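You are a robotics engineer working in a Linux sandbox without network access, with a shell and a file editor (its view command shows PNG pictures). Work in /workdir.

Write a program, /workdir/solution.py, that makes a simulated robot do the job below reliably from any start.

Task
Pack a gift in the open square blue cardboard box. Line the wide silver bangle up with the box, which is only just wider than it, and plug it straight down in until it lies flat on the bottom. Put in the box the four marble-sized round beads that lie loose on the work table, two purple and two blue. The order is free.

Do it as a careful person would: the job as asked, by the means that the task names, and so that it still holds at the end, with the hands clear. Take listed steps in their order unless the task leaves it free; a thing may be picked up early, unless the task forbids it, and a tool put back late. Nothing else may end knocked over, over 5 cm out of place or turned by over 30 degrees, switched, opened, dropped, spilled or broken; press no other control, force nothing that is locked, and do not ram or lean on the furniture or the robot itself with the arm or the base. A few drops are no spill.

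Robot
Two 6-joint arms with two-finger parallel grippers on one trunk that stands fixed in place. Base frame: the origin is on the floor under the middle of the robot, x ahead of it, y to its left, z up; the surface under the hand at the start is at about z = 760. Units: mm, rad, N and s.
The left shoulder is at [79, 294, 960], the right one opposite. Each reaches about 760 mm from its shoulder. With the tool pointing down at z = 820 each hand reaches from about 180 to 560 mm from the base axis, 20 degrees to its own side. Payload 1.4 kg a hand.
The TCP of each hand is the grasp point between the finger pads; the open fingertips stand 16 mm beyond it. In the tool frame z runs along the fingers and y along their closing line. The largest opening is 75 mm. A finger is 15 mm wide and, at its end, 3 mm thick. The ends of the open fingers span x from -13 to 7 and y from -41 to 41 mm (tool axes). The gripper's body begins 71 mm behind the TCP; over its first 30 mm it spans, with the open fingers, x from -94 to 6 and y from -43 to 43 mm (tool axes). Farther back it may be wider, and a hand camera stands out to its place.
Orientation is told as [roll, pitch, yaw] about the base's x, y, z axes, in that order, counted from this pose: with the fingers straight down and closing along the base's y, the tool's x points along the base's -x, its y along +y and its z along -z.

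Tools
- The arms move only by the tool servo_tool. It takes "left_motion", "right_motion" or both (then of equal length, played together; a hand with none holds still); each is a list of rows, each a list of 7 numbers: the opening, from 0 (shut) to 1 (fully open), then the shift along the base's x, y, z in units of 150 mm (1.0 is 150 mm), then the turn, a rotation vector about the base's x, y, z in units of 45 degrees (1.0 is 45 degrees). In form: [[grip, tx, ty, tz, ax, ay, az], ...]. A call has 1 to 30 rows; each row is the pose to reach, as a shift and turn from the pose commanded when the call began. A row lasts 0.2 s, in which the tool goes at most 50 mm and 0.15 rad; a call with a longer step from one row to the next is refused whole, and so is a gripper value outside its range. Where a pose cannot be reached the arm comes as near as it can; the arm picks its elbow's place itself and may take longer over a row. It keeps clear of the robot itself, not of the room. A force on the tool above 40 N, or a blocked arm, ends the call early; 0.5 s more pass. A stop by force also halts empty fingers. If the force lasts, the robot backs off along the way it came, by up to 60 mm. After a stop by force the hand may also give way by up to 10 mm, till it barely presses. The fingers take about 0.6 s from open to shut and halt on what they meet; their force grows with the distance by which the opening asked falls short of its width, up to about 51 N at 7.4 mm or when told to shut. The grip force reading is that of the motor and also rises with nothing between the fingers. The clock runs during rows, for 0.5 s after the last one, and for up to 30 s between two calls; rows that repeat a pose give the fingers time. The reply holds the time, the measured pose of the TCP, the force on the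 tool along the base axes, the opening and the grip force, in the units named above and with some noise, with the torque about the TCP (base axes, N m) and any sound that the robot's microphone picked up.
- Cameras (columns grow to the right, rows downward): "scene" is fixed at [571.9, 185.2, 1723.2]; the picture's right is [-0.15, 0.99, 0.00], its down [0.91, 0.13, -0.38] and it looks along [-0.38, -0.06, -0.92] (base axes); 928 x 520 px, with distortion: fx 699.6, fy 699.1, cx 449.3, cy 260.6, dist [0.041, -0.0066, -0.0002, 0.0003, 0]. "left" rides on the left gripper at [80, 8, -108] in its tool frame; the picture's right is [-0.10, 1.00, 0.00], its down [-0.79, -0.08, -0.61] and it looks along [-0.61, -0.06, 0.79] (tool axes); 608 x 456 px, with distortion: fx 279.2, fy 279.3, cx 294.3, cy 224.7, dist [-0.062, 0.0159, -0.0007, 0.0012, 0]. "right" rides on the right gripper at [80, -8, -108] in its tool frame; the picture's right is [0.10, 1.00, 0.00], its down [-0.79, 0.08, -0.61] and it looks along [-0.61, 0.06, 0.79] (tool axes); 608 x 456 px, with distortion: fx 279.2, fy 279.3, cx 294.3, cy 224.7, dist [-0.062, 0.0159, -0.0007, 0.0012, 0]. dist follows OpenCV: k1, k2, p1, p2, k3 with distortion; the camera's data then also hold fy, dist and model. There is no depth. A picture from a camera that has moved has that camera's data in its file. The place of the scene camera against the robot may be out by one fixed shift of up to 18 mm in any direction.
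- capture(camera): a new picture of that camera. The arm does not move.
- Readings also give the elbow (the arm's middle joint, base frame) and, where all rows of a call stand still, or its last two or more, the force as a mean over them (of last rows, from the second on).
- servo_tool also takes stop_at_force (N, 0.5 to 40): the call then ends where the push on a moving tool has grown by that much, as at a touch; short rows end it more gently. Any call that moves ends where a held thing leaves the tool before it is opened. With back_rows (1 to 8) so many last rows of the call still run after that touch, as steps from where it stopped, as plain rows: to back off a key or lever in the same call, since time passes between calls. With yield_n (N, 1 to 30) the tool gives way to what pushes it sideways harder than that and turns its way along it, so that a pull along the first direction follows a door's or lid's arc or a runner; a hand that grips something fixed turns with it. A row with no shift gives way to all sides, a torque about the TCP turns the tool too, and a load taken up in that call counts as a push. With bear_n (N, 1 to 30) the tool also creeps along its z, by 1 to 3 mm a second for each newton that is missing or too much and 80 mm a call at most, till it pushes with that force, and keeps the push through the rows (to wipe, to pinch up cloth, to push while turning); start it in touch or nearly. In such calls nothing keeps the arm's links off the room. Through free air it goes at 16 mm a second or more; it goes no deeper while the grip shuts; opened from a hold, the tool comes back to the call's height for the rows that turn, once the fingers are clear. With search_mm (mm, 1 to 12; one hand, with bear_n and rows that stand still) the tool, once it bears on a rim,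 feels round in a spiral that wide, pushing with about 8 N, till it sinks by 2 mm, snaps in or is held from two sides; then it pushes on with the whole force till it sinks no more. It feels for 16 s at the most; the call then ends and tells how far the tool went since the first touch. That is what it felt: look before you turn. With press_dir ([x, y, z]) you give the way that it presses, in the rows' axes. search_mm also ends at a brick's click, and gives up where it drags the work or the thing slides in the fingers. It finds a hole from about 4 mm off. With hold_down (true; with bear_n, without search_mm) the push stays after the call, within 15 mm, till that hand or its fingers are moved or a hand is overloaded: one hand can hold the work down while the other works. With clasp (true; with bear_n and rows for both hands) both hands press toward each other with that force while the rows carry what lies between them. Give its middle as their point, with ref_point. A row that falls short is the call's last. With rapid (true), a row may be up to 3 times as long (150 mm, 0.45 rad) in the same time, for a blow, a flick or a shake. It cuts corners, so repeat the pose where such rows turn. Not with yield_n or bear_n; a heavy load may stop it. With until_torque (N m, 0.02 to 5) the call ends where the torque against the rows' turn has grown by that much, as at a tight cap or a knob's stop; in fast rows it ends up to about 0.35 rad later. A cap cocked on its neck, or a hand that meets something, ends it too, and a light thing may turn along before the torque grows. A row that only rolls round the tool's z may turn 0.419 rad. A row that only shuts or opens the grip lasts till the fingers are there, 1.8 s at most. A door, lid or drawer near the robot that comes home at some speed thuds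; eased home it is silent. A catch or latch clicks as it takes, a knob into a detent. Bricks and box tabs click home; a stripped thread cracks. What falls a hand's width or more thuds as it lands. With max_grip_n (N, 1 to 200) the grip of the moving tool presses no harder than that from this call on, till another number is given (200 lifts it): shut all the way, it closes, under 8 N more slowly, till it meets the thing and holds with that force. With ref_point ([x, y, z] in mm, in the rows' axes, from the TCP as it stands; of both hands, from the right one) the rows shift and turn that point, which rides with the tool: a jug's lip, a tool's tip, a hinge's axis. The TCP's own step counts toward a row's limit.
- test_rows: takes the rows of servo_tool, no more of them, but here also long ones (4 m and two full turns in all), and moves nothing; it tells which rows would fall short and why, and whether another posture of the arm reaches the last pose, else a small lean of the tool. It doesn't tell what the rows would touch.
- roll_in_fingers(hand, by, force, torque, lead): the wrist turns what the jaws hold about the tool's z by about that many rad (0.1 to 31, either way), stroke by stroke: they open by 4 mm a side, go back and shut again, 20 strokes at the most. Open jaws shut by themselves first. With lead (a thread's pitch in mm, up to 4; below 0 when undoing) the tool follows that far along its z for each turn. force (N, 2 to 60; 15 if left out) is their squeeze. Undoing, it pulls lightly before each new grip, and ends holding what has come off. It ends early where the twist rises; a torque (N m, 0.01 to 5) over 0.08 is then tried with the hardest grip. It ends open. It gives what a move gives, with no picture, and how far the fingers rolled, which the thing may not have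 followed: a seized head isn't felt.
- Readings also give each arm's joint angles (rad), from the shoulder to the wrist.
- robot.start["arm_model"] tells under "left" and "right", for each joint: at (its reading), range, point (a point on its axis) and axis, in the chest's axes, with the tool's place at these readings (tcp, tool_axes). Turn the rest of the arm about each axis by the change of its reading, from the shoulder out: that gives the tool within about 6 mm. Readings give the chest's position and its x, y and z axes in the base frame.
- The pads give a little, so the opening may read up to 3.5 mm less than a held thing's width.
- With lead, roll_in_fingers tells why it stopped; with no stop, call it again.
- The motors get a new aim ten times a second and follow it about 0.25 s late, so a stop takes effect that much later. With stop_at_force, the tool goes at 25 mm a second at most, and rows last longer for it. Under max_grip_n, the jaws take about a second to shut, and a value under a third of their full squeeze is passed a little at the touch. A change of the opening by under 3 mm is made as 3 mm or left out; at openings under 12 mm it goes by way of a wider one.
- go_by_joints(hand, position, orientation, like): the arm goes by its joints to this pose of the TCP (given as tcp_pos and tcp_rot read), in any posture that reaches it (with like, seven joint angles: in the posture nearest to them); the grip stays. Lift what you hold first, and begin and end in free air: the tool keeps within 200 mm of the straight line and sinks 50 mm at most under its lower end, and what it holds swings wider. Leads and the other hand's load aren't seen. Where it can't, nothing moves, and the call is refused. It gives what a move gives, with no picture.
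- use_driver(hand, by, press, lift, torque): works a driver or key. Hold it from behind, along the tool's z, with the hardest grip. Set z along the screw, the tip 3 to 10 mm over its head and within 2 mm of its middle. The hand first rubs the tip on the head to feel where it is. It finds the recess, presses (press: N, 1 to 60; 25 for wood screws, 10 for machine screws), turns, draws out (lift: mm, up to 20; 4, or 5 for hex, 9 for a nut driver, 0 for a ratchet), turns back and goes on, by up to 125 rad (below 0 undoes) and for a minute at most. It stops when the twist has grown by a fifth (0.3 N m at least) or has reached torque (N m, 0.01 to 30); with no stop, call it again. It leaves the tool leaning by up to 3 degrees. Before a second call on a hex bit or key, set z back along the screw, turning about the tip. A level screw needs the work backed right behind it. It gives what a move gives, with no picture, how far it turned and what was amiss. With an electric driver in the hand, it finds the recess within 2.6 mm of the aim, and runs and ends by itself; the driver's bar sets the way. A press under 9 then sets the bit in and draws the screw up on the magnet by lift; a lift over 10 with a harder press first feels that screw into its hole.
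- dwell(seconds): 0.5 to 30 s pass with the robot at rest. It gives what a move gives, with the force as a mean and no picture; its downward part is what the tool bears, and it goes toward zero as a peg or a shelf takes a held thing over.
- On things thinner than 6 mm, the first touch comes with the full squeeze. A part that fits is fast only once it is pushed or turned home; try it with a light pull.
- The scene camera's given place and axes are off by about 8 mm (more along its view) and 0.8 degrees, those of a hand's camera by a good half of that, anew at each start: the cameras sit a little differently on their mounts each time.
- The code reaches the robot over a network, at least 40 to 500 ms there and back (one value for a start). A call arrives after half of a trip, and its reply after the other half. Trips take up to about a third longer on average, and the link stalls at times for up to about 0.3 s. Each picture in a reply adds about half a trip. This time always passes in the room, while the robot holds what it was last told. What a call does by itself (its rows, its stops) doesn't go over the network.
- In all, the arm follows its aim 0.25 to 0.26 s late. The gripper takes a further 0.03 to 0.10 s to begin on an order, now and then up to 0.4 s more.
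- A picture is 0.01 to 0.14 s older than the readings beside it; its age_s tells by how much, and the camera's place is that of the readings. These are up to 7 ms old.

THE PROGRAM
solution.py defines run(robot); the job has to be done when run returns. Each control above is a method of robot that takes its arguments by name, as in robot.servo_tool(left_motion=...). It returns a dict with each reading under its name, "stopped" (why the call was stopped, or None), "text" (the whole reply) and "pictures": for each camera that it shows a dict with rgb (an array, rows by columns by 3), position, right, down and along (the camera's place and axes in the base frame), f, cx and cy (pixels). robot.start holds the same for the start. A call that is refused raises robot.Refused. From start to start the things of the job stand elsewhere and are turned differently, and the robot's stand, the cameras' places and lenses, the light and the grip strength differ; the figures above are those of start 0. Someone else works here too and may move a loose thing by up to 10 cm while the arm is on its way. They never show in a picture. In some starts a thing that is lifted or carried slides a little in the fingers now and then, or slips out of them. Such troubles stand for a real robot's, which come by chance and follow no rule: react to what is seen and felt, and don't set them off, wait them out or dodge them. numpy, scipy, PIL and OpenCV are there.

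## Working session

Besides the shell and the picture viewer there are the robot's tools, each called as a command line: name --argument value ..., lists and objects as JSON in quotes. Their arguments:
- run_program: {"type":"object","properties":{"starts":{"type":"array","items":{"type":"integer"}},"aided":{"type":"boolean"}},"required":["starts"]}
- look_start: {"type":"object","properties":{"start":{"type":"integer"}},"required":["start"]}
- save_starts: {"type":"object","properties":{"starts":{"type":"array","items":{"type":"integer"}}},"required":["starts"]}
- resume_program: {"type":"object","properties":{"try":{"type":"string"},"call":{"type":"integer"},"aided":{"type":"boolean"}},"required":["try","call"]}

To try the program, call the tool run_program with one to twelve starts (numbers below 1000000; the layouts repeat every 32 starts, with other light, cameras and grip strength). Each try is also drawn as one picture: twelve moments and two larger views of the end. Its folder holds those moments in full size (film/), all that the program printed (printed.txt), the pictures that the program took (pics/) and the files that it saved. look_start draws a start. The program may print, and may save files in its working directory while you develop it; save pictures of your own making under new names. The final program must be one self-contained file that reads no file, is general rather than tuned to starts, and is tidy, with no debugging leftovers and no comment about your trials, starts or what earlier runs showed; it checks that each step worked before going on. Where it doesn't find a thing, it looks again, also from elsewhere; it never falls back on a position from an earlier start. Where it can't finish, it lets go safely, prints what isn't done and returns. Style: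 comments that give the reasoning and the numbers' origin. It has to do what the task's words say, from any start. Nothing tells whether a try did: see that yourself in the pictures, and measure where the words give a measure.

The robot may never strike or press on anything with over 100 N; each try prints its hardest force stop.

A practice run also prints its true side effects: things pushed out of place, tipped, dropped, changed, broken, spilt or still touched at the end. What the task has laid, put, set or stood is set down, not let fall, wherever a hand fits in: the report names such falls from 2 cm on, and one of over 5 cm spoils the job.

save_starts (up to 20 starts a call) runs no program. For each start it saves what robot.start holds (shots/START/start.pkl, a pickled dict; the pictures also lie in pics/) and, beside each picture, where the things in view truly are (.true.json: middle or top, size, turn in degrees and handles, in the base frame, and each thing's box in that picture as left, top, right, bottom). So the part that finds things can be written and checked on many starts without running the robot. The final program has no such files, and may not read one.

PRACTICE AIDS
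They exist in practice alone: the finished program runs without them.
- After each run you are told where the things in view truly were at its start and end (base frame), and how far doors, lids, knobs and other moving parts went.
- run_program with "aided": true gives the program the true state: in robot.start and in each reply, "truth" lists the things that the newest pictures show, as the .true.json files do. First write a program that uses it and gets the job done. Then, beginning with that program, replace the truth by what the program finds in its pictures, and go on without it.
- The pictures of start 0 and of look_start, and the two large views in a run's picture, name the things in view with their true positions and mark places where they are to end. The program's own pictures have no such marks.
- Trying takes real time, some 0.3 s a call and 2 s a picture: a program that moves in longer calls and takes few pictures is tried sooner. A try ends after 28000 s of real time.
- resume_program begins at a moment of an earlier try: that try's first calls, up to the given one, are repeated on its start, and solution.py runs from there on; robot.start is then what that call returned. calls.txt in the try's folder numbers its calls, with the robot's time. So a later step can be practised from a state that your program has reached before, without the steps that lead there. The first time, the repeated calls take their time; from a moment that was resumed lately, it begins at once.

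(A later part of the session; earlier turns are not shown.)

```bash
cd /workdir/dev && cat p2_vision.py
```

```text
# ---------------------------------------------------------------------------------- pictures

def camera_axes(picture):
    return nearest_rotation(np.array([picture["right"], picture["down"], picture["along"]]).T)


GAMMA = 2.2


def chroma(rgb):
    """(log blue/red, log green/red): colour without brightness, so shadows drop out.
    The 4 grey levels that are added calm the grain in dark places."""
    log = np.log(rgb + 4.0)
    return np.stack([log[..., 2] - log[..., 0], log[..., 1] - log[..., 0]], -1)


class View:
    """A picture with its lens, the camera's pose in the base frame and the table's height."""

    def __init__(self, picture, place=None, axes=None, table=TABLE_Z):
        self.image = np.asarray(picture["rgb"], np.float32)
        self.light = (self.image / 255) ** GAMMA          # a lens mixes light, not grey levels
        self.covered = np.zeros(self.image.shape[:2], np.uint8)
        self.place = np.array(picture["position"] if place is None else place, float)
        self.axes = camera_axes(picture) if axes is None else axes
        self.table = table
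        self.focal = np.array([picture["f"], picture.get("fy", picture["f"])], float)
        self.centre = np.array([picture["cx"], picture["cy"]], float)
        self.dist = np.array(picture.get("dist", np.zeros(5)), float)
        self.size = np.array(self.image.shape[1::-1])
        self.table_tint = self._table_tint()
        self.tint = chroma(cv2.GaussianBlur(self.image, (0, 0), 0.8)) - self.table_tint

    def _table_tint(self):
        """The table fills most of the work area, so its colour serves as the white balance.
        The darker half of the samples is left out: that is where the gripper is."""
        grid = np.mgrid[300:620:8, -450:450:8].reshape(2, -1).T
        pixels = self.pixel(np.c_[grid, np.full(len(grid), self.table)])
        pixels = pixels[self.shows(pixels)]
        colours = self.sample(pixels) if len(pixels) > 50 else self.image[::8, ::8].reshape(-1, 3)
        light = colours.sum(1)
        return np.median(chroma(colours[light >= np.median(light)]), 0)

    def lens(self, points):
        """Pixels of points given in the camera's axes (OpenCV's distortion model)."""
        depth = np.maximum(points[..., 2], 1e-3)
        x, y = np.clip(points[..., 0] / depth, -2, 2), np.clip(points[..., 1] / depth, -2, 2)
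        k1, k2, p1, p2, k3 = self.dist
        r2 = x * x + y * y
        radial = 1 + r2 * (k1 + r2 * (k2 + r2 * k3))
        return np.stack([x * radial + 2 * p1 * x * y + p2 * (r2 + 2 * x * x),
                         y * radial + p1 * (r2 + 2 * y * y) + 2 * p2 * x * y], -1) * self.focal + self.centre

    def pixel(self, points):
        return self.lens((np.asarray(points, float) - self.place) @ self.axes)

    def rays(self, pixels):
        """Unit directions in the base frame."""
        matrix = np.array([[self.focal[0], 0, self.centre[0]], [0, self.focal[1], self.centre[1]], [0, 0, 1]])
        flat = cv2.undistortPointsIter(np.asarray(pixels, float).reshape(-1, 1, 2), matrix, self.dist,
                                       None, None, (cv2.TERM_CRITERIA_COUNT, 20, 0))[:, 0]
        return unit(np.c_[flat, np.ones(len(flat))]) @ self.axes.T

    def on_level(self, pixel, height):
        """Where a pixel's ray meets the level `height` over the table; None if it never does."""
        ray = self.rays(pixel)[0]
        if ray[2] > -0.1:
            return None
        return self.place + ray * (self.table + height - self.place[2]) / ray[2]

    def shows(self, pixels, margin=3):
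        """Which pixels are in the picture and not covered by the hand or by what it holds."""
        column, row = np.moveaxis(np.clip(np.round(pixels), 0, self.size - 1).astype(int), -1, 0)
        return np.all((pixels >= margin) & (pixels <= self.size - 1 - margin), -1) & (self.covered[row, column] == 0)

    def cover(self, points, margin):
        """Marks the convex hull of these points, and `margin` pixels round it, as covered."""
        hull = cv2.convexHull(np.round(self.pixel(points)).astype(np.int32))
        cv2.fillConvexPoly(self.covered, hull, 1)
        cv2.polylines(self.covered, [hull], True, 1, 2 * margin + 1)

    def sample(self, pixels, image=None):
        image = self.image if image is None else image
        where = [pixels[..., 1], pixels[..., 0]]
        if image.ndim == 2:
            return map_coordinates(image, where, order=1, mode="nearest")
        return np.stack([map_coordinates(image[..., c], where, order=1, mode="nearest")
                         for c in range(image.shape[2])], -1)

    def scale(self, point):
        """Pixels per mm at a point."""
        return self.focal[0] / max((point - self.place) @ self.axes[:, 2], 1.0)


# Colours against the table's: the box is bluer and greener; both kinds of bead are far bluer
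# than green, which neither the box (about +0.3) nor the grey gripper (+0.15) is.
def is_teal(tint):
    return (tint[..., 0] > 0.42) & (tint[..., 1] > 0.26) & (tint[..., 0] - tint[..., 1] < 0.48)


def is_bead_coloured(tint):
    return tint[..., 0] - tint[..., 1] > 0.52


def is_plain(tint):
    """Table, its shadows, or bare metal: on the way from the table's beige to grey."""
    return (np.abs(tint[..., 0] - 0.05) < 0.28) & (np.abs(tint[..., 1] - 0.42 * tint[..., 0]) < 0.08)


def is_not_blue(tint):
    return tint[..., 0] < 0.2


def blobs(mask, smallest):
    """(centre, area, pixels) of each connected patch of a mask."""
    count, labels, stats, centres = cv2.connectedComponentsWithStats(mask.astype(np.uint8))
    for i in range(1, count):
        x, y, width, height, area = stats[i]
        if area >= smallest:
            rows, columns = np.nonzero(labels[y:y + height, x:x + width] == i)
            yield centres[i], area, np.c_[columns + x, rows + y]


def robust(miss):
    """Residuals whose squares give Cauchy's loss, so that stray points hardly count."""
    return np.sign(miss) * np.sqrt(np.log1p(miss ** 2))


def box_edge(view, inside, outside):
    """The rim is much bluer than the table.  The walls' foot hardly is, as the table's own
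    light falls on it, but it is far darker than a shadow."""
    bluer = chroma(inside)[..., 0] - chroma(outside)[..., 0]
    darker = (outside[..., 0] + 4) / (inside[..., 0] + 4)
    return is_not_blue(chroma(outside) - view.table_tint) & ((bluer > 0.35) | (bluer > 0.06) & (darker > 1.8))


def bead_edge(view, inside, outside):
    return is_bead_coloured(chroma(inside) - view.table_tint) & ~is_bead_coloured(chroma(outside) - view.table_tint)


def finger_edge(view, inside, outside):
    return outside.mean(-1) > 1.3 * inside.mean(-1) + 5


def trace_outline(view, pixels, outward, reach, is_edge):
    """Looks up to `reach` pixels to both sides of a guessed outline for the true one.

    The outline is where the light is half way between that of its two sides; blur does not
    shift that point.  Returns the outline's pixels, and which of them are good."""
    step, side = 0.25, 8                                  # the sides are judged 2 px off
    offsets = np.arange(-reach - 3, reach + 3 + step / 2, step)
    light = gaussian_filter1d(view.sample(pixels[:, None] + outward[:, None] * offsets[:, None], view.light), 1, axis=1)
    colours = 255 * light ** (1 / GAMMA)
    fits = is_edge(view, colours[:, 4:-4 - 2 * side], colours[:, 4 + 2 * side:-4])
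    jump = np.linalg.norm(colours[:, 8 + side:-side] - colours[:, side:-8 - side], axis=2) * fits
    found, good = pixels.copy(), np.zeros(len(pixels), bool)
    for i in np.nonzero(jump.max(1) > 0)[0]:
        j = int(np.argmax(jump[i])) + 4 + side
        inner = light[i, j - side - 2:j - side + 1].mean(0)
        outer = light[i, j + side + 2:j + side + 5].mean(0)
        share = (light[i, j - side:j + side + 1] - outer) @ (inner - outer) / np.sum((inner - outer) ** 2)
        crossings = np.nonzero((share[:-1] >= 0.5) & (share[1:] < 0.5))[0]
        if len(crossings) == 1:
            k = crossings[0]
            found[i] += outward[i] * (offsets[j - side + k] + step * (share[k] - 0.5) / (share[k] - share[k + 1]))
            good[i] = True
    return found, good & view.shows(found)


# A finger's outline as its hand's camera sees it: down the outer edge, across the end, and up
# the far edge of the gripping face.  Tool axes; y counts from the gripping face outward.
FINGER_OUTLINE = np.array([[7.6, 18.2, -38], [7.4, 12.5, -24], [7.3, 7.5, -11.4], [7.1, 5.05, 3], [7, 2.9, 16],
                           [7, 0, 16], [-4.6, 0, 16], [-21.8, 0.2, -4], [-38, 1.5, -22]])


def finger_outline(width):
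    """Points about 2 mm apart along both fingers' outlines, the way that the outline runs at
    each, and the side (+1 or -1) of the finger."""
    points, ways, sides = [], [], []
    for side in (-1, 1):
        corners = (FINGER_OUTLINE + [0, width / 2, 0]) * [1, side, 1]
        for a, b in zip(corners, corners[1:]):
            count = max(2, int(np.linalg.norm(b - a) / 2))
            points.append(a + np.outer((np.arange(count) + 1) / (count + 1), b - a))
            ways.append(np.tile(unit(b - a), (count, 1)))
            sides += [side] * count
    return np.vstack(points), np.vstack(ways), np.array(sides)


def fit_mount(picture, width, place, axes):
    """Where a hand's camera really sits in its tool frame, from the outline of the fingers.
    `place` and `axes` are its nominal mount.  Returns the mount and the share of the outline
    that was seen."""
    view = View(picture)
    view.place, view.axes = place, axes
    points, ways, sides = finger_outline(width)
    pixels = view.pixel(points)
    along = unit(view.pixel(points + ways) - pixels)
    normals = along[:, ::-1] * [1, -1] * -sides[:, None]
    # First the shift, within 12 mm, that best lays the outline on dark-to-light edges.
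    shifts = np.mgrid[-12:12.1:1, -12:12.1:1, -12:12.1:3].reshape(3, -1).T @ axes.T
    trial = view.pixel(points[::2] - shifts[:, None])
    grey = cv2.GaussianBlur(np.log(view.image.mean(2) + 8), (0, 0), 1.2)
    rise = view.sample(trial + 2 * normals[::2], grey) - view.sample(trial - 2 * normals[::2], grey)
    x = np.r_[shifts[np.argmax(np.tanh(rise / 0.4).sum(1))], 0, 0, 0]

    def outline(x):
        return view.lens((points - place - x[:3]) @ turn(x[3:]) @ axes)

    for reach in (4, 2, 1):
        found, good = trace_outline(view, outline(x), normals, reach, finger_edge)

        def misfit(x):
            miss = np.sum((outline(x) - found) * normals, 1)[good]
            return np.r_[robust(miss / (0.25 * reach)) / 3, x[:3] / 4, x[3:] / (0.3 * DEG)]

        x = least_squares(misfit, x, x_scale=[1] * 3 + [0.005] * 3, method="lm").x
    close = good & (np.abs(np.sum((outline(x) - found) * normals, 1)) < 0.6)
    return place + x[:3], turn(x[3:]) @ axes, min(close[sides > 0].mean(), close[sides < 0].mean())


# A box: the middle of its underside, its axes, and how many pixels of its outline were seen.
Box = namedtuple("Box", "place axes seen")
BOX_CORNERS = np.array([[x * BOX_HALF, y * BOX_HALF, z] for z in (0, BOX_HEIGHT)
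                        for x, y in ((-1, -1), (1, -1), (1, 1), (-1, 1))])


def box_outline(view, place, axes):
    """Points along the box's outline (in its own axes), their pixels and outward normals."""
    corners = view.pixel(BOX_CORNERS @ axes.T + place)
    hull = cv2.convexHull(corners.astype(np.float32), returnPoints=False)[:, 0]
    points, normals = [np.zeros((0, 3))], [np.zeros((0, 2))]
    for a, b in zip(hull, np.roll(hull, -1)):
        along = corners[b] - corners[a]
        length = np.linalg.norm(along)
        if 8 < length < 1000:
            share = np.linspace(3 / length, 1 - 3 / length, int(length / 2))[:, None]
            normal = np.array([along[1], -along[0]]) / length
            points.append(BOX_CORNERS[a] * (1 - share) + BOX_CORNERS[b] * share)
            normals.append(np.tile(normal * np.sign(normal @ (corners[a] - corners.mean(0))), (len(share), 1)))
    points = np.vstack(points)
    return points, view.pixel(points @ axes.T + place), np.vstack(normals)


def fit_box(view, place, axes, tilt_spread, height_spread, search=8.0, least_seen=0.75):
    """Fits the box's outline, starting up to `search` mm off.  The spreads tell how far it may
    seem to lean and to be off the table, which is how far the camera's pose may be wrong."""
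    first = max(3.0, search * view.scale(place))
    for reach in (first, max(3.0, first / 2), 3.0, 1.5, 1.5):
        points, pixels, normals = box_outline(view, place, axes)
        found, good = trace_outline(view, pixels, normals, round(reach), box_edge)
        if good.sum() < 20:
            return None
        noise = max(0.25, reach / 6)

        def misfit(x):
            new_place, new_axes = place + x[3:], turn(x[:3]) @ axes
            miss = np.sum((view.pixel(points[good] @ new_axes.T + new_place) - found[good]) * normals[good], 1)
            # Neighbouring points err alike, so about twelve of them count as one measurement.
            return np.r_[robust(miss / noise) / 3.5, new_axes[:2, 2] / tilt_spread,
                         (new_place[2] - view.table) / height_spread, x[3:] / 50]

        x = least_squares(misfit, np.zeros(6), x_scale=[0.01] * 3 + [1] * 3, method="lm").x
        place, axes = place + x[3:], turn(x[:3]) @ axes
    miss = np.sum((view.pixel(points @ axes.T + place) - found) * normals, 1)
    close = good & (np.abs(miss) < 1.0)
    # Edges that face all ways pin the box down; one or two alone would not.
    spread = np.linalg.eigvalsh(np.cov(normals[close].T))[0] if close.sum() > 10 else 0.0
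    seen = close.sum() / max(view.shows(found).sum(), 1)
    if close.mean() < 0.3 or seen < least_seen or spread < 0.04:
        return None
    return Box(place, axes, seen)


def find_box(view, tilt_spread, height_spread, least_seen=0.75):
    """The box anywhere in the picture, or None."""
    mask = cv2.morphologyEx(is_teal(view.tint).astype(np.uint8), cv2.MORPH_OPEN, np.ones((3, 3)))
    mask = cv2.morphologyEx(mask, cv2.MORPH_CLOSE, np.ones((7, 7)))
    for centre, area, pixels in sorted(blobs(mask, 200), key=lambda blob: -blob[1])[:3]:
        middle = view.on_level(centre, BOX_HEIGHT / 2)
        if middle is None or not in_work_area(middle) or area < 0.2 * (2 * BOX_HALF * view.scale(middle)) ** 2:
            continue
        place = middle - UP * BOX_HEIGHT / 2
        # Start from the turn whose outline reaches as far as the patch does in all directions.
        ways = np.array([np.cos(np.arange(24) * 15 * DEG), np.sin(np.arange(24) * 15 * DEG)])
        extent = (pixels @ ways).max(0)
        turns = [turn(UP * yaw) for yaw in np.arange(0, 90, 5) * DEG]
        turns.sort(key=lambda axes: np.abs((view.pixel(BOX_CORNERS @ axes.T + place) @ ways).max(0) - extent).sum())
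        for axes in turns[:6:5]:
            box = fit_box(view, place, axes, tilt_spread, height_spread, 12.0, least_seen)
            if box:
                return box
    return None


def fit_bead(view, centre, distance):
    """Fits a ball's outline, which is a cone of rays.  Returns its axis, the distance that the
    cone's width gives, and the share of the outline that was seen."""
    axis, sine = view.rays(centre)[0], BEAD_RADIUS / distance
    angles = np.arange(48) * np.pi / 24
    for reach in (max(2, round(0.4 * sine * view.focal[0])), 2, 1):
        across = unit(np.cross(axis, view.axes[:, 1]))
        cone = axis * np.sqrt(1 - sine ** 2) + sine * (np.outer(np.cos(angles), across)
                                                       + np.outer(np.sin(angles), np.cross(axis, across)))
        pixels = view.pixel(view.place + cone)
        found, good = trace_outline(view, pixels, unit(pixels - pixels.mean(0)), reach, bead_edge)
        if good.sum() < 14:
            return None
        rays, weight = view.rays(found), good.astype(float)
        for _ in range(6):
            # On the cone, ray . axis / cos(half angle) = 1: linear in the scaled axis.
            scaled = np.linalg.lstsq(rays * weight[:, None], weight, rcond=None)[0]
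            axis, half = unit(scaled), np.arccos(np.clip(1 / np.linalg.norm(scaled), 0.9, 1))
            miss = (np.arccos(np.clip(rays @ axis, -1, 1)) - half) * view.focal[0]
            weight = good / np.sqrt(1 + (miss / 0.3) ** 4)
        sine = max(np.sin(half), 1e-3)
    return axis, BEAD_RADIUS / sine, np.mean(good & (np.abs(miss) < 0.6))


def find_beads(view, height=BEAD_RADIUS, least_seen=0.6):
    """The middles of all blue or purple balls of the beads' size that are `height` over the table."""
    mask = cv2.morphologyEx(is_bead_coloured(view.tint).astype(np.uint8), cv2.MORPH_CLOSE, np.ones((3, 3)))
    beads = []
    for centre, area, pixels in blobs(mask, 20):
        place = view.on_level(centre, height)
        if place is None or not in_work_area(place):
            continue
        radius = BEAD_RADIUS * view.scale(place)
        count = area / (np.pi * radius ** 2)
        if not 0.3 < count < 5:
            continue
        # Beads that touch make one patch: try its parts too.
        starts = [centre]
        for parts in range(2, min(BEAD_COUNT, int(count + 1.7)) + 1):
            starts += list(split(pixels, parts))
        for start in starts:
            fit = fit_bead(view, start, np.linalg.norm(place - view.place))
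            if fit is None or fit[2] < least_seen or fit[0][2] > -0.1:
                continue
            axis, distance, _ = fit
            on_table = (view.table + height - view.place[2]) / axis[2]
            bead = view.place + axis * on_table
            # The other beads on the bench are half this size.
            if 0.75 < distance / on_table < 1.3 and all(gap(bead, other) > BEAD_RADIUS for other in beads):
                beads.append(bead)
    return beads


def split(pixels, parts):
    """Middles of `parts` compact pieces of a patch (k-means from far-apart seeds)."""
    seeds = [pixels[np.argmax(np.linalg.norm(pixels - pixels.mean(0), axis=1))]]
    while len(seeds) < parts:
        seeds.append(pixels[np.argmax(np.min([np.linalg.norm(pixels - s, axis=1) for s in seeds], 0))])
    seeds = np.array(seeds, float)
    for _ in range(6):
        owner = np.argmin(np.linalg.norm(pixels[:, None] - seeds, axis=2), 1)
        seeds = np.array([pixels[owner == k].mean(0) if (owner == k).any() else seeds[k] for k in range(parts)])
    return seeds


# The bangle: the middle of its top rim, its axis, and the share of the rim that was seen.
Ring = namedtuple("Ring", "place axis seen")


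def circle(place, axis, radius, count=120):
    angles = np.arange(count) * 2 * np.pi / count
    first = unit(np.cross(axis, [0.0, 1.0, 0.0]))
    return place + radius * (np.outer(np.cos(angles), first) + np.outer(np.sin(angles), np.cross(axis, first)))


def rim_candidates(view):
    """The bangle's sides mirror the table and hardly show, but its top mirrors the room as a
    thin light or dark line.  In a map of the level of that top, this looks for circles along
    which such a line runs.  Each line counts the same however strong it is, so that clutter
    with a few hard edges loses against a faint whole circle."""
    grid = np.stack(np.mgrid[WORK_X[0] - 40:WORK_X[1] + 40, WORK_Y[0] - 40:WORK_Y[1] + 40], -1)
    pixels = view.pixel(np.dstack([grid, np.full(grid.shape[:2], view.table + BANGLE_HEIGHT)]))
    grey = np.log(view.image.mean(2) + 12)
    level = cv2.remap(grey, pixels.astype(np.float32), None, cv2.INTER_LINEAR, borderMode=cv2.BORDER_REPLICATE)
    level = cv2.GaussianBlur(level, (0, 0), 1.3)
    xx, yy, xy = (cv2.Sobel(level, -1, dx, dy, ksize=3) / 4 for dx, dy in ((0, 2), (2, 0), (1, 1)))
    # The line's direction as a doubled angle, the same for light and dark lines.
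    plain = cv2.erode(is_plain(view.tint).astype(np.uint8), np.ones((5, 5)))
    usable = view.shows(pixels) * cv2.remap(plain, pixels.astype(np.float32), None, cv2.INTER_NEAREST)
    gain = np.sign(xx + yy) * usable / (np.hypot(xx - yy, 2 * xy) + 0.008)
    cosine, sine = ((xx - yy) * gain).astype(np.float32), (2 * xy * gain).astype(np.float32)
    kx, ky = np.mgrid[-42:43, -42:43]
    doubled = 2 * np.arctan2(ky, kx)
    score = np.zeros(level.shape, np.float32)
    for radius in BANGLE_RIM + np.array([-2.0, 0.0, 2.0]):    # the camera's height is uncertain
        band = np.exp(-0.5 * ((np.hypot(kx, ky) - radius) / 1.3) ** 2)
        band /= band.sum()
        score = np.maximum(score, cv2.filter2D(cosine, -1, band * np.cos(doubled), borderType=cv2.BORDER_CONSTANT)
                           + cv2.filter2D(sine, -1, band * np.sin(doubled), borderType=cv2.BORDER_CONSTANT))
    for _ in range(3):
        i, j = np.unravel_index(np.argmax(score), score.shape)
        yield np.r_[grid[i, j], view.table + BANGLE_HEIGHT], float(score[i, j])
        score[max(0, i - 25):i + 25, max(0, j - 25):j + 25] = 0


def fit_rim(view, place, axis, tilt_spread, place_spread, search=4.0):
    """Fits a circle to the line along the bangle's top, starting up to `search` mm off.  The
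    spreads tell how far the start is to be trusted (for its place: along x, y and z)."""
    grey = np.log(view.image.mean(2) + 12)
    start_place, start_axis = place, axis
    scale = view.scale(place)
    width = max(1.0, 1.0 * scale)                         # half the line's width, in pixels
    for reach in (search * scale, 2.0 * scale, 1.5 * scale, 1.5 * scale):
        pixels = view.pixel(circle(place, axis, BANGLE_RIM))
        along = unit(np.roll(pixels, 1, 0) - np.roll(pixels, -1, 0))
        normals = along[:, ::-1] * [1, -1]
        offsets = np.arange(-reach - 4 * width, reach + 4 * width, 0.25)
        profile = view.sample(pixels[:, None] + normals[:, None] * offsets[:, None], grey)
        # How far a place stands out from both its sides: a line does, a mere edge does not.
        shift = int(round(2 * width / 0.25))
        smooth = gaussian_filter1d(profile, 1.0 * width, axis=1)
        rise, fall = smooth - np.roll(smooth, shift, 1), smooth - np.roll(smooth, -shift, 1)
        line = np.minimum(np.abs(rise), np.abs(fall)) * (rise * fall > 0)
        line = gaussian_filter1d(line ** 2, 2.5 * width, axis=1) * (np.abs(offsets) <= reach)
        good = (line.max(1) > 0.03 ** 2) & view.shows(pixels)
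        found = pixels + normals * offsets[np.argmax(line, 1)][:, None]
        if good.sum() < 25:
            return None
        noise = max(0.5, reach / 5)

        def miss_of(x):
            ring = (circle(place, axis, BANGLE_RIM) - place) @ turn([x[3], x[4], 0]).T + place + x[:3]
            return np.sum((view.pixel(ring) - found) * normals, 1)

        def misfit(x):
            return np.r_[robust(miss_of(x)[good] / noise) / 2.5, (place + x[:3] - start_place) / place_spread,
                         (turn([x[3], x[4], 0]) @ axis - start_axis) / tilt_spread]

        x = least_squares(misfit, np.zeros(5), x_scale=[1, 1, 1, 0.02, 0.02], method="lm").x
        close = good & (np.abs(miss_of(x)) < max(0.8, 0.6 * scale))
        seen = np.mean(close * np.minimum(np.sqrt(line.max(1)) / 0.4, 1.0))      # faint stretches count less
        place, axis = place + x[:3], turn([x[3], x[4], 0]) @ axis
    return Ring(place, axis, seen)


def best_rim(view, starts, tilt_spread, place_spread, axis=UP):
    rings = [fit_rim(view, place, axis, tilt_spread, np.array(place_spread)) for place in starts]
    return max((ring for ring in rings if ring), key=lambda ring: ring.seen, default=None)


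def find_bangle(view, least_score, near, within):
    """The bangle where it lies flat on the table, at most `within` mm from `near`, or None.
    The shadow along its foot is a circle too, and seems nearer: so fits also start beyond."""
    for place, score in rim_candidates(view):
        if score > least_score and in_work_area(place) and gap(place, near) < within:
            away = unit((place - view.place) * [1, 1, 0])
            return best_rim(view, [place + away * step for step in (0, 6, 12, 18)], 1.5 * DEG, (20.0, 20.0, 12.0))
    return None
```

```bash
cd /workdir/dev && cat p3_arm.py
```

```text
# -------------------------------------------------------------------------------------- arms

class Setback(Exception):
    """A step did not work out; the job goes on from a fresh look at the table."""


class Missing(Exception):
    """A thing is nowhere to be found."""


def hand_axes(heading, tilt):
    """Tool axes whose fingers lean by `tilt` toward `heading`; the closing line is level."""
    return turn(UP * heading) @ turn([0.0, -tilt, 0.0]) @ TOOL_DOWN


def finger_section(width, side, z):
    """Corners of a finger's cross-section at `z` along the tool."""
    thickness = np.interp(z, FINGER_OUTLINE[:5, 2], FINGER_OUTLINE[:5, 1])
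    far = TIP_X - TIP_WIDTH - FINGER_FLARE * (TIP_Z - z)
    return np.array([[x, side * (width / 2 + y), z]
                     for x, y in ((TIP_X, 0), (TIP_X, thickness), (far, TIP_THICKNESS), (far, 0))])


class Chain:
    """An arm's six joints, from the robot's own model of it."""

    def __init__(self, start, side):
        model = start["arm_model"][side]
        chest, frame = np.array(start["chest position"]), nearest_rotation(np.transpose(start["chest axes"]))
        self.used = np.any(model["axis"], axis=1)
        self.rest, self.limits = np.array(model["at"])[self.used], np.array(model["range"])[self.used]
        self.pivots = np.array(model["point"])[self.used] @ frame.T + chest
        self.hinges = unit(np.array(model["axis"])[self.used] @ frame.T)
        self.place = frame @ model["tcp"] + chest
        self.axes = frame @ nearest_rotation(np.transpose(model["tool_axes"]))

    def swing(self, joints):
        """How far the first joint has turned the arm's plane."""
        return turn(self.hinges[0] * (joints[0] - self.rest[0]))

    def forward(self, joints, lean):
        """The tool's place, axes and Jacobian.  `lean` is the turn from its axes as read to its
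        true ones.  That comes from the wrist: so it swings with the arm's plane, and it shifts
        the TCP as the hand tilts away from upright."""
        rotation, shift, hinges, pivots = np.eye(3), np.zeros(3), [], []
        for hinge, pivot, angle in zip(self.hinges, self.pivots, joints - self.rest):
            hinges.append(rotation @ hinge)
            pivots.append(rotation @ pivot + shift)
            rotation = rotation @ turn(hinge * angle)
            shift = pivots[-1] - rotation @ pivot
        place = rotation @ self.place + shift
        change, hand = turn(self.swing(joints) @ lean), place - pivots[3]
        motions = np.stack([np.cross(hinges, place - np.array(pivots)), hinges], 1)
        motions[3:] = motions[3:] @ change.T
        tilted = hand + UP * np.linalg.norm(hand)
        return place + change @ tilted - tilted, change @ rotation @ self.axes, motions.reshape(6, 6).T

    def solve(self, place, axes, lean, joints):
        """The joints for a pose, searched from `joints`, and the miss (1 rad counts as 200 mm)."""
        weights = np.repeat([1.0, 200.0], 3)
        for _ in range(25):
            now_place, now_axes, jacobian = self.forward(joints, lean)
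            miss = np.r_[place - now_place, turn_vector(axes @ now_axes.T)] * weights
            if np.abs(miss).max() < 0.02:
                break
            jacobian = jacobian * weights[:, None]
            step = np.linalg.solve(jacobian.T @ jacobian + 25 * np.eye(6), jacobian.T @ miss)
            joints = np.clip(joints + step * min(1.0, 0.4 / np.abs(step).max()), *self.limits.T)
        return joints, np.abs(miss).max()


AS_READ = np.zeros(3)
# Friction holds each joint until its command is about this far ahead (rad).
DEAD_BAND = np.array([2.5, 11.0, 6.5, 4.5, 3.0, 3.5]) / 1000
# Each joint is a spring toward its command (N mm a rad); the wrist's are very soft.
STIFFNESS = np.array([80.0, 80.0, 80.0, 10.0, 10.0, 10.0]) * 1000
ROW_TIME, ROW_SHIFT, ROW_TURN, MOST_ROWS = 0.2, 150.0, 45 * DEG, 30


class Arm:
    """One arm with its gripper and camera.  Its poses are the readings, turned by `lean`."""

    def __init__(self, robot, side):
        self.robot, self.side = robot, side
        self.chain = Chain(robot.start, side)
        self.lean = AS_READ
        self.levelled = False
        self.table = TABLE_Z                 # the table's height by this arm's readings, where it last looked
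        self.table_at_box = TABLE_Z
        self.opening = OPENING               # as asked; `width` is as read
        self.read(robot.start)
        self.command = self.aim = self.joints
        self.picture = picture = robot.start["pictures"][side]
        self.mount = self.nominal_mount = (self.axes.T @ (picture["position"] - self.place),
                                           self.axes.T @ camera_axes(picture))
        self.mount_fits = []
        self.refine_mount(picture)

    def read(self, reply):
        # The joints are told to 1 mrad, which is 0.5 mm; the TCP's place is told finer.
        joints = np.array(reply[f"{self.side}_joint angles"])[self.chain.used]
        axes = self.chain.forward(joints, AS_READ)[1]
        self.joints = self.chain.solve(np.array(reply[f"{self.side}_tcp_pos"]), axes, AS_READ, joints)[0]
        self.place, self.axes, _ = self.chain.forward(self.joints, self.lean)
        self.width = reply[f"{self.side}_width"]
        self.push = reply[f"{self.side}_force"][2]

    def point(self, in_tool):
        return in_tool @ self.axes.T + self.place

    def bearing(self, place):
        """The direction from the arm's first joint to a place."""
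        return np.arctan2(*(place - self.chain.pivots[0])[1::-1])

    def can_reach(self, place, axes):
        """With 0.1 rad to spare in each joint, and the elbow short of its stretched pose."""
        joints = self.chain.rest.copy()
        joints[0] += self.chain.hinges[0, 2] * wrap(self.bearing(place) - self.bearing(self.chain.place))
        joints, miss = self.chain.solve(place, axes, self.lean, joints)
        low, high = self.chain.limits.T
        return miss < 0.5 and np.all((joints > low + 0.1) & (joints < high - 0.1)) and joints[2] > 0.85

    def is_clear(self, place, axes):
        """Whether the robot itself leaves room for this pose."""
        row = self.row(self.joints, self.chain.solve(place, axes, self.lean, self.joints)[0])
        return f"{self.side} hand would fall short" not in self.robot.test_rows(**{f"{self.side}_motion": [row]})

    def row(self, begin, end):
        (place, axes, _), (new_place, new_axes, _) = (self.chain.forward(q, AS_READ) for q in (begin, end))
        return np.r_[self.opening / OPENING, (new_place - place) / ROW_SHIFT,
                     turn_vector(new_axes @ axes.T) / ROW_TURN].tolist()

    def path(self, place, axes, speed):
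        """One pose a row along a straight line, eased in and out over two rows.  The hand's yaw
        counts from the arm's bearing, so that the wrist never takes the way past its end."""
        angles = [Rotation.from_matrix(a @ TOOL_DOWN).as_euler("xyz") for a in (self.axes, axes)]
        for each, where in zip(angles, (self.place, place)):
            each[2] = wrap(each[2] - self.bearing(where))
        swing = abs(self.bearing(place) - self.bearing(self.place)) + np.linalg.norm(angles[1] - angles[0])
        count = np.ceil(max(np.linalg.norm(place - self.place) / (speed * ROW_TIME), swing / 0.12))
        steps = np.convolve(np.ones(max(int(count), 1)), np.ones(3 if count > 2 else 2))
        for share in np.cumsum(steps) / steps.sum():
            where = self.place + share * (place - self.place)
            between = angles[0] + share * (angles[1] - angles[0]) + UP * self.bearing(where)
            yield where, Rotation.from_euler("xyz", between).as_matrix() @ TOOL_DOWN

    def move(self, place, axes, speed, **options):
        """Moves the TCP on a straight line.  Returns why the robot stopped early, or None.

        A joint that turns back first has to cross its dead band, worth up to 10 mm at the hand.
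        So each joint's command is led by that band in the way that the joint is to go."""
        joints, lead, commands = self.joints, self.command - self.joints, [self.command]
        for pose in self.path(place, axes, speed):
            previous, joints = joints, self.chain.solve(*pose, self.lean, joints)[0]
            lead = np.clip(lead + 12 * (joints - previous), -DEAD_BAND, DEAD_BAND)
            step = self.row(commands[-1], joints + lead)
            # A row may go 50 mm and 0.15 rad at most.
            parts = 1 + int(max(np.linalg.norm(step[1:4]) * ROW_SHIFT / 47, np.linalg.norm(step[4:]) * ROW_TURN / 0.14))
            commands += list(np.linspace(commands[-1], joints + lead, parts + 1)[1:])
        self.aim = joints
        for first in range(1, len(commands), MOST_ROWS):
            stopped = self.follow(commands[first:first + MOST_ROWS], **options)
            if stopped:
                return stopped
        return None

    def follow(self, commands, **options):
        stopped = self.send([self.row(self.command, command) for command in commands], **options)
        # After a stop the robot takes the tool's pose as its command.
        self.command = self.joints if stopped else commands[-1]
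        return stopped

    def send(self, rows, **options):
        try:
            reply = self.robot.servo_tool(**{f"{self.side}_motion": rows}, **options)
        except self.robot.Refused as refusal:
            raise Setback(f"the {self.side} arm refused a move: {refusal}") from refusal
        self.read(reply)
        return reply["stopped"]

    def go(self, place, axes, speed=180.0, within=5.0):
        """Moves through free air, and on until the readings are `within` mm of the aim."""
        for _ in range(4):
            stopped = self.move(place, axes, speed)
            if stopped:
                raise Setback(f"the {self.side} arm was stopped: {stopped}")
            miss = np.linalg.norm(self.place - place)
            # About 1 mm a way is chance.  A larger miss would come again, so it is booked as a
            # shift of the command, which the next rows take back.
            self.command = self.command + (0.8 if miss > 4 else 0.25) * (self.joints - self.aim)
            if miss < within:
                return
        if miss > 12:
            raise Setback(f"the {self.side} arm can't get to {place.round()}")

    def touch_down(self, place, axes):
        """Goes down through `place` until the fingertips rest on something.  Returns its height.

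        Friction blurs the force reading, but the arm is soft (under 1 N a mm), so falling short
        of the aim is a sure and gentle sign of a touch."""
        for beyond in (8.0, 16.0, 24.0):
            self.move(place - UP * beyond, axes, 40.0)
            if self.place[2] > place[2] - beyond + 4.5:
                self.follow([self.joints])
                return self.point(np.array([TIP_X, 0.0, TIP_Z]))[2]
        raise Setback(f"the {self.side} hand doesn't meet the table")

    def press(self, depth, axes, force):
        """Pushes straight down for `depth` until `force` is read, and eases off again.

        An aim far below would bend the soft wrist aside.  So each joint's spring is wound up by
        just the torque that a plumb force at the TCP asks of it."""
        end = self.chain.solve(self.place - UP * depth, axes, self.lean, self.joints)[0]
        per_newton = -self.chain.forward(end, self.lean)[2][2] / STIFFNESS
        wound = force - 3.0
        for rows in (20, 5, 5):
            command = end + wound * per_newton
            if self.follow(list(np.linspace(self.command, command, rows + 1)[1:]) + [command] * 4) or self.push > force - 2:
                break
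            wound += min(force - self.push, 10.0)
        for rows in (8, 2):
            self.follow(list(np.linspace(self.command, self.joints, rows + 1)[1:]))

    def set_opening(self, opening, **options):
        if opening != self.opening:
            self.opening = opening
            self.send([[opening / OPENING] + [0.0] * 6], **options)

    def refine_mount(self, picture):
        """Wide open fingers are the best ruler for the camera's mount; the median of a few
        pictures keeps a dark background in one of them from spoiling it."""
        place, axes = self.nominal_mount
        if self.width > OPENING - 2 and len(self.mount_fits) < 5:
            new_place, new_axes, seen = fit_mount(picture, self.width, place, axes)
            if seen > 0.5:
                self.mount_fits.append(np.r_[new_place - place, turn_vector(new_axes @ axes.T)])
                change = np.median(self.mount_fits, 0)
                self.mount = place + change[:3], turn(change[3:]) @ axes

    def look(self):
        self.picture = self.robot.capture(camera=self.side)["pictures"][self.side]
        self.refine_mount(self.picture)
        return self.view()

    def view(self):
        """The last picture, with the fingers and the gripper's body marked as covering it."""
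        view = View(self.picture, self.point(self.mount[0]), self.axes @ self.mount[1], self.table)
        for side in (-1, 1):
            for ends in ((16, 3), (3, -11), (-11, -38), (-38, -60)):
                view.cover(self.point(np.vstack([finger_section(self.width, side, z) for z in ends])), 2)
        view.cover(self.point(np.array([[x, y, -71] for x in (-94, 6) for y in (-60, 60)])), 4)
        return view

    def level_by(self, box):
        """The box stands flat, so whatever lean it shows is the error of this arm's readings.
        Takes that out, and returns the box as the arm now sees it."""
        place, axes = self.place, self.axes
        self.lean = self.lean + self.chain.swing(self.joints).T @ np.cross(box.axes[:, 2], UP)
        self.place, self.axes, _ = self.chain.forward(self.joints, self.lean)
        change = self.axes @ axes.T
        box = Box(self.place + change @ (box.place - place), change @ box.axes, box.seen)
        self.table = self.table_at_box = box.place[2]
        self.levelled = True
        return box
```

```bash
cd /workdir/dev && sed -n 1,420p p4_job.py
```

```text
# --------------------------------------------------------------------------------------- job

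HOVER = 55.0                 # over a thing for the first look: safe even if the readings are 20 mm off
CARRY = 45.0                 # a carried thing's underside: over the box's walls, but too low for a hard fall
PARK = np.array([240.0, 515.0, 950.0])       # the left hand's; out of the scene camera's way
MOVED_AT_MOST = 140.0        # someone may move a thing by 100 mm, and the cameras may disagree by 40
# A lean of 10 to 15 degrees puts the fingertips right under the soft wrist joint, and suits the
# fingers' shape and the camera; more of it lengthens the reach.
TILTS = np.array([10, 15, 5, 20, 0, 25, 30, 35]) * DEG
SWERVES = np.array([0, 25, -25, 50, -50, 75, -75, 100, -100]) * DEG
BEAD_OPENING, INSIDE_OPENING = 34.0, 26.0
GRIP_DEPTH = 12.0            # how far the tips reach into the bangle
DIP = 14 * DEG               # lowers the bangle's leading edge by 6 mm where it meets a corner's walls
PLUG_FORCE = 32.0            # push fits take up to 25 N, and friction adds some to the reading

# What a hand holds: its kind, a bead's middle or that of the bangle's top, the bangle's axis (both
# in tool axes), and the opening that it was gripped at.
Load = namedtuple("Load", "kind point axis width")


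def tilt_of(axes):
    return np.arccos(np.clip(-axes[2, 2], -1, 1))


def level(vector):
    return unit(vector * [1, 1, 0])


def pinch_point(axes, x, depth):
    """The point between the fingers, at `x` in tool axes, that is `depth` over their tips."""
    return np.array([x, 0.0, TIP_Z + (depth + (TIP_X - x) * axes[2, 0]) / axes[2, 2]])


def bead_pinch(axes):
    """Where a bead's middle is to be when the tips rest on the table."""
    return pinch_point(axes, 0.0, BEAD_RADIUS)


def bangle_pinch(axes):
    """Where the middle of the bangle's top is to be, so that both edges of each finger's back
    meet its wall.  That follows from the fingers' shape: x = -2.5 upright, +0.5 at 25 degrees."""
    return pinch_point(axes, -2.5 + 3.0 * tilt_of(axes) / (25 * DEG), GRIP_DEPTH)


def finger_points(width):
    """Points on the edges of the fingers' last 40 mm, in tool axes."""
    return np.vstack([finger_section(width, side, z) for side in (-1, 1) for z in range(16, -25, -4)])


def stances(arm, place, tilts=TILTS, swerves=SWERVES):
    """Tool axes, best first, with which an arm can work at a place on the table and over it."""
    for swerve in swerves:
        for tilt in tilts:
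            axes = hand_axes(arm.bearing(place) + swerve, tilt)
            if all(arm.can_reach(np.r_[place[:2], TABLE_Z + height], axes) for height in (75, 10)):
                yield axes


class Job:
    """Keeps a rough map of the things and does one step at a time, each from a fresh look."""

    def __init__(self, robot):
        self.robot = robot
        self.arms = [Arm(robot, "left"), Arm(robot, "right")]
        self.arm = None                      # the arm at work; the map is as that arm sees things
        self.load = self.gripped = None      # how the held thing sits now, and sat at first
        self.origin = None                   # where it was taken, and with which tool axes
        self.box, self.bangle, self.beads = None, None, []
        self.scene = None                    # the last survey's picture, until something goes wrong
        self.seated = False
        self.packed = 0

    # ---- finding things

    def survey(self):
        self.park()
        self.scene = View(self.robot.capture(camera="scene")["pictures"]["scene"])
        self.box = find_box(self.scene, DEG, 10.0, least_seen=0.5)
        if self.box is None:
            self.sweep(self.notes_box, "the box")
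        if not self.seated:
            self.notes_bangle(self.scene, 0.45, np.inf)
        self.notes_beads(self.scene)

    def in_box(self, place, margin=0.0):
        return np.abs((place - self.box.place) @ self.box.axes)[:2].max() < BOX_HALF + margin

    def notes_box(self, view):
        self.box = find_box(view, 4 * DEG, 15.0, 0.5)
        return self.box is not None

    def notes_bangle(self, view, least_score=0.38, within=350.0):
        ring = find_bangle(view, least_score, view.place, within)
        self.bangle = ring.place if ring and not self.in_box(ring.place) else None
        return self.bangle is not None

    def notes_beads(self, view):
        self.beads = [bead for bead in find_beads(view) if not self.in_box(bead)]
        return bool(self.beads)

    def sweep(self, notes, name):
        """Looks over the table with the hands' cameras until `notes(view)` finds its thing."""
        for arm, outward in zip(self.arms, (1, -1)):
            self.park(but=arm)
            self.rise(arm, HOVER + BEAD_RADIUS)
            for radius, bearing in ((400, 40), (400, 12), (400, -16), (400, -44), (260, -44), (260, 0), (260, 40)):
                axes = hand_axes(outward * bearing * DEG, 0.0)
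                place = np.r_[arm.chain.pivots[0, :2] - radius * axes[:2, 0], TABLE_Z + 150]
                if arm.is_clear(place, axes):
                    arm.go(place, axes, within=12.0)
                    if notes(arm.look()):
                        return
        raise Missing(f"{name} can't be found")

    def see_box(self, view):
        """Measures the box in a picture of the working hand, and levels that arm by it.
        Half of its outline has to do, as the bangle may hide the rest."""
        arm = self.arm
        spread = (1.5 if arm.levelled else 5.0) * DEG
        expected = np.r_[self.box.place[:2], arm.table_at_box]
        box = (arm.levelled and fit_box(view, expected, self.box.axes, spread, 6.0)) or find_box(view, spread, 15.0, 0.55)
        if box is None or np.arccos(box.axes[2, 2]) > 3 * spread:
            return False
        self.box = arm.level_by(box)
        return True

    def look_at_box(self):
        """From 90 mm up with open fingers; from farther back if the box is out of reach."""
        arm = self.arm
        self.rise(arm, HOVER + BEAD_RADIUS)
        arm.set_opening(OPENING)
        back = level(arm.chain.pivots[0] - self.box.place)
        for distance, height in ((0, 90), (40, 90), (80, 110), (120, 130), (170, 130)):
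            place = self.box.place + back * distance + UP * height
            poses = (hand_axes(arm.bearing(place), tilt) for tilt in TILTS[:6])
            axes = next((axes for axes in poses if arm.can_reach(place, axes)), None)
            if axes is not None:
                arm.go(place, axes)
                if self.see_box(arm.look()):
                    return arm.view()
        raise Setback(f"the {arm.side} hand doesn't see the box")

    def look_into_box(self):
        """With the arm at work, or else the nearer one."""
        if self.arm is None:
            return self.take_over(min(self.arms, key=lambda arm: gap(arm.chain.pivots[0], self.box.place)))
        return self.look_at_box()

    # ---- moving about

    def rise(self, arm, height):
        if arm.place[2] < arm.table + height - 5:
            arm.go(np.r_[arm.place[:2], arm.table + height], arm.axes, 80.0, 6.0)

    def park(self, but=None):
        self.arm = None
        for arm, outward in zip(self.arms, (1, -1)):
            place = PARK * [1, outward, 1]
            if arm is not but and gap(arm.place, place) > 30:
                self.rise(arm, HOVER + BEAD_RADIUS)
                arm.go(place, hand_axes(outward * 50 * DEG, 0.0), within=12.0)

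    def take_over(self, arm):
        """Brings an arm to work, and shifts the map by how differently it sees the box."""
        self.park(but=arm)
        self.arm, before = arm, self.box.place
        if not arm.levelled:
            self.look_at_box()
        view = self.look_at_box()
        if gap(before, self.box.place) < 45:
            for place in self.beads + ([] if self.bangle is None else [self.bangle]):
                place += self.box.place - before
        return view

    def room(self, points, but=None):
        """The least distance from these points to the box and the loose beads, but for one."""
        half = np.array([BOX_HALF, BOX_HALF, BOX_HEIGHT / 2])
        outside = np.abs((points - self.box.place) @ self.box.axes - UP * half[2]) - half
        distances = [np.linalg.norm(np.maximum(outside, 0), axis=1) + np.minimum(outside.max(1), 0)]
        distances += [np.linalg.norm(points - bead, axis=1) - BEAD_RADIUS for bead in self.beads if bead is not but]
        return np.min(distances)

    def stance_at(self, arm, place, tilts=TILTS):
        """The best way to get fingers and camera to a loose thing, or None."""
        best, most = None, -np.inf
        for axes in stances(arm, place, tilts):
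            camera = arm.mount[0]
            points = np.vstack([finger_points(BEAD_OPENING), np.linspace(camera, bead_pinch(axes), 20)[:-2],
                                camera + 25 * np.vstack([np.eye(3), -np.eye(3)])])
            room = min(self.room((points - bead_pinch(axes)) @ axes.T + place, place), 6.0)
            if room > most and arm.is_clear(place, axes):
                best, most = axes, room
                if room == 6.0:
                    break
        return best

    def stances_in_box(self, arm):
        """Leans of over 25 degrees show too little of the box's inside: they are the last resort."""
        upright = any(next(stances(each, self.box.place, TILTS[:6], SWERVES[:1]), None) is not None for each in self.arms)
        return list(stances(arm, self.box.place, TILTS[:6] if upright else TILTS, SWERVES[:1]))

    def plan(self, arms, places, same_tilt):
        """Chooses an arm and a thing.  Returns them, the stance there, and the stance at the box,
        which is None if that arm can only hand the thing on to the other."""
        def effort(option):
            # Up to 500 mm either arm works with ease, and a change of arms isn't worth its time.
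            reach = max(gap(option[0].chain.pivots[0], place) for place in (option[1], self.box.place))
            return max(reach, 500.0), option[0] is not self.arm, reach

        options = sorted(((arm, place) for arm in arms for place in places), key=effort)
        for arm, place in options:
            for at_box in self.stances_in_box(arm)[:None if same_tilt else 1]:
                axes = self.stance_at(arm, place, [tilt_of(at_box)] if same_tilt else TILTS)
                if axes is not None:
                    return arm, place, axes, at_box
        for arm, place in sorted(options, key=lambda option: gap(option[0].chain.pivots[0], option[1])):
            axes = self.stance_at(arm, place)
            if axes is not None:
                return arm, place, axes, None
        raise Setback("neither arm reaches what is left")

    def choose(self, places, same_tilt):
        """Brings the best arm to work, and plans again with what that arm has seen."""
        arm = self.plan(self.arms, places, same_tilt)[0]
        if arm is not self.arm:
            self.take_over(arm)
        return self.plan([arm], places, same_tilt)[1:]

    def free_spot(self):
        """A bare place on the table that both arms reach with ease."""
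        def merit(spot):
            disc = np.vstack([circle(spot, UP, radius, 24) for radius in (0, 20, 40, 55)])
            bare = is_plain(self.scene.sample(self.scene.pixel(disc), self.scene.tint)).mean()
            return min(self.room(disc), 25.0) + 100 * bare - 0.1 * max(gap(spot, arm.chain.pivots[0]) for arm in self.arms)

        return max((np.array([x, y, TABLE_Z]) for x in range(320, 461, 14) for y in range(-140, 141, 14)), key=merit)

    # ---- holding things

    def check_hold(self):
        if abs(self.arm.width - self.load.width) > 7:
            kind, self.load = self.load.kind, None
            raise Setback(f"the {kind} has left the fingers")

    def underside(self, axes):
        """From the TCP to the middle of the load's underside."""
        if self.load.kind == "bead":
            return axes @ self.load.point - UP * BEAD_RADIUS
        return axes @ (self.load.point - self.load.axis * BANGLE_HEIGHT)

    def load_place(self):
        return self.arm.place + self.underside(self.arm.axes)

    def over(self, place, rise, axes):
        """Where the TCP has to be for the load's underside to be `rise` over a place."""
        return place + UP * rise - self.underside(axes)

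    def carry(self, place, rise, axes, speed=100.0, within=5.0):
        self.arm.go(self.over(place, rise, axes), axes, speed, within)
        self.check_hold()

    def let_go(self):
        """A bead is let go by 3 mm a side, so that the fingers don't sweep its neighbours off."""
        arm, load, self.load = self.arm, self.load, None
        arm.set_opening(load.width + (7 if load.kind == "bead" else -16))
        self.rise(arm, HOVER + BEAD_RADIUS)

    def put_down(self, spot, axes):
        """Sets the load down on the bare table."""
        spot = np.r_[spot[:2], self.arm.table]
        self.carry(spot, CARRY, axes)
        self.carry(spot, 12.0, axes, 60.0)
        self.arm.touch_down(self.over(spot, 0.0, axes), axes)
        self.let_go()

    def hand_on(self, axes):
        """Puts the load where the other arm can take it."""
        spot = self.free_spot()
        self.put_down(spot, hand_axes(self.arm.bearing(spot), tilt_of(axes)))
        self.scene = None

    # ---- the bangle

    def see_bangle(self, near, within, least_score):
        ring = find_bangle(self.arm.look(), least_score, near, within)
        if ring is None:
            raise Setback("the bangle isn't where it was seen")
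        return ring.place

    def bangle_on_table(self, near):
        """Once the table has been touched its height is known, so one picture places the bangle."""
        start = np.r_[near[:2], self.arm.table + BANGLE_HEIGHT]
        starts = [start + step * level(self.arm.axes[:, 0]) for step in (0, -4, 4)]
        ring = best_rim(self.arm.look(), starts, 0.7 * DEG, (6.0, 6.0, 0.3))
        if ring is None:
            raise Setback("the bangle isn't round the fingers")
        return ring.place

    def spread(self):
        """Grips the bangle from inside, which leaves the gripping faces 44 to 52 mm apart."""
        self.arm.set_opening(OPENING, max_grip_n=200.0)
        if not 40 < self.arm.width < 58:
            self.arm.set_opening(INSIDE_OPENING)
            raise Setback("the fingers didn't catch the bangle")

    def take_bangle(self, axes):
        """Takes it from inside: the box leaves no room for fingers outside it, and a grip on one
        wall alone would push it in askew.  Returns False if it has been moved meanwhile."""
        arm, pinch = self.arm, bangle_pinch(axes)
        arm.set_opening(OPENING)
        arm.go(self.bangle + UP * HOVER - axes @ pinch, axes)
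        before, self.bangle = self.bangle, self.see_bangle(self.bangle, MOVED_AT_MOST, 0.3)
        if gap(before, self.bangle) > 30:
            return False
        arm.table = self.bangle[2] - BANGLE_HEIGHT
        arm.go(self.bangle + UP * 25 - axes @ pinch, axes, 60.0)
        top = self.see_bangle(self.bangle, 25.0, 0.25)
        arm.set_opening(INSIDE_OPENING)
        arm.move(top - axes @ pinch, axes, 60.0)
        arm.table = arm.touch_down(top - UP * (BANGLE_HEIGHT - GRIP_DEPTH) - axes @ pinch, axes)
        top = self.bangle_on_table(top)
        # Tips that rub on the table while they spread would drag the hand aside.
        for _ in range(3):
            arm.go(top - axes @ pinch, axes, 30.0, np.inf)
            top = self.bangle_on_table(top)
            if np.abs((top - arm.point(pinch)) @ arm.axes).max() < 2.5:
                break
        self.spread()
        top = self.bangle_on_table(top - arm.axes[:, 1] * ((top - arm.place) @ arm.axes[:, 1]))
        self.load = self.gripped = Load("bangle", arm.axes.T @ (top - arm.place), arm.axes.T @ UP, arm.width)
        self.origin, self.bangle = (top, axes), None
        self.carry(top, CARRY - BANGLE_HEIGHT, axes, 60.0)
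        return True

    def see_held_bangle(self):
        """Takes a picture, measures how the bangle sits in the fingers, and hides it from other fits.
        How far off it is shows poorly, so any shift since the grip counts as a downward slide."""
        arm, view = self.arm, self.arm.look()
        starts = [arm.point(self.gripped.point) - UP * slide for slide in (0, 4, 8)]
        ring = best_rim(view, starts, 2 * DEG, (0.3, 0.3, 3.0), arm.axes @ self.gripped.axis)
        if ring is not None:
            self.load = self.load._replace(point=arm.axes.T @ (ring.place - arm.place), axis=arm.axes.T @ ring.axis)
        top = circle(arm.point(self.load.point), arm.axes @ self.load.axis, BANGLE_RIM, 24)
        bottom = top - arm.axes @ self.load.axis * BANGLE_HEIGHT
        for i in range(24):
            view.cover(np.array([top[i], top[i - 1], bottom[i], bottom[i - 1]]), 5)
        return view

    def from_mouth(self):
        """Where the middle of the load's underside is from that of the box's mouth."""
        return self.load_place() - self.box.place - UP * BOX_HEIGHT

    def corner(self, axes):
        """The level way to a corner of the box, and tool axes that dip the bangle toward it.
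        A way across the arm is best: mainly its first joint moves then, so the height holds."""
        outward = level(self.box.place - self.arm.chain.pivots[0])
        ways = sorted(level(BOX_CORNERS[:4] @ self.box.axes.T), key=lambda way: abs(way @ outward + 0.01))
        for way in ways:
            dipped = turn(np.cross(UP, way) * DIP) @ axes
            if self.arm.can_reach(self.over(self.box.place, BOX_HEIGHT + 10, dipped), dipped):
                return way, dipped
        raise Setback("the arm can't dip the bangle into the box")

    def dip(self, way, axes):
        """Lowers the bangle's leading edge into the box, 4 mm short of the corner's walls.  Its
        middle stays 2 mm over the mouth, so it doesn't stick yet."""
        aim, height = -4.0 * way, 20
        for _ in range(8):
            self.carry(self.box.place + aim, BOX_HEIGHT + height, axes, *((100.0, 5.0) if height == 20 else (40.0, np.inf)))
            if not self.see_box(self.see_held_bangle()):
                raise Setback("the box isn't to be seen under the bangle")
            offset = self.from_mouth()
            miss = gap(offset, aim)
            if miss < 3.5 and -1 < offset[2] < 3.5:
                return
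            height = 20 if miss > 10 else 12 if miss > 3 or offset[2] > 16 else 2
        raise Setback("the bangle can't be lined up with the box")

    def shove(self, way, axes):
        """Leans the dipped edge against both walls of the corner, so that the light box slides a
        few mm into line.  Returns False if the edge rode over the walls instead."""
        for _ in range(2):
            before = self.box.place
            self.arm.move(self.over(before + 8.0 * way, BOX_HEIGHT + 2, axes), axes, 20.0)
            self.check_hold()
            # The box may be tipped now, so it must not serve as a level.
            box = fit_box(self.see_held_bangle(), before + 4.0 * way, self.box.axes, 1.5 * DEG, 3.0, 8.0, 0.5)
            if box is None:
                break
            self.box = box
            offset = self.from_mouth()
            print(f"shove moved {(box.place - before) @ way:.1f} along {offset @ way:.1f} across {offset @ np.cross(UP, way):.1f} height {offset[2]:.1f}")
            if offset @ way > 4.5:
                return False
            if (box.place - before) @ way > 2 and abs(offset @ np.cross(UP, way)) < 2.5:
                break
        return True

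    def plug_bangle(self, axes):
        """The box is about 1 mm a side wider than the bangle, the arm hits a place to 2 or 3 mm,
        and a bangle that lands on the rim sticks there.  So it is lined up by touch, with one
        edge dipped into a corner, and only then levelled and pushed straight down."""
        for _ in range(3):
            way, dipped = self.corner(axes)
            self.dip(way, dipped)
            if self.shove(way, dipped):
                middle = np.r_[self.load_place()[:2], self.box.place[2]]
                self.arm.move(self.over(middle + 4.0 * way, BOX_HEIGHT - 14, axes), axes, 10.0)
                self.push_home(axes)
                return
            self.carry(self.load_place(), 15.0, dipped, 40.0)
        raise Setback("the bangle doesn't find the box's mouth")

    def push_home(self, axes):
        self.check_hold()
        self.arm.press(self.from_mouth()[2] + BOX_HEIGHT - BOX_FLOOR, axes, PLUG_FORCE)
        self.let_go()
```

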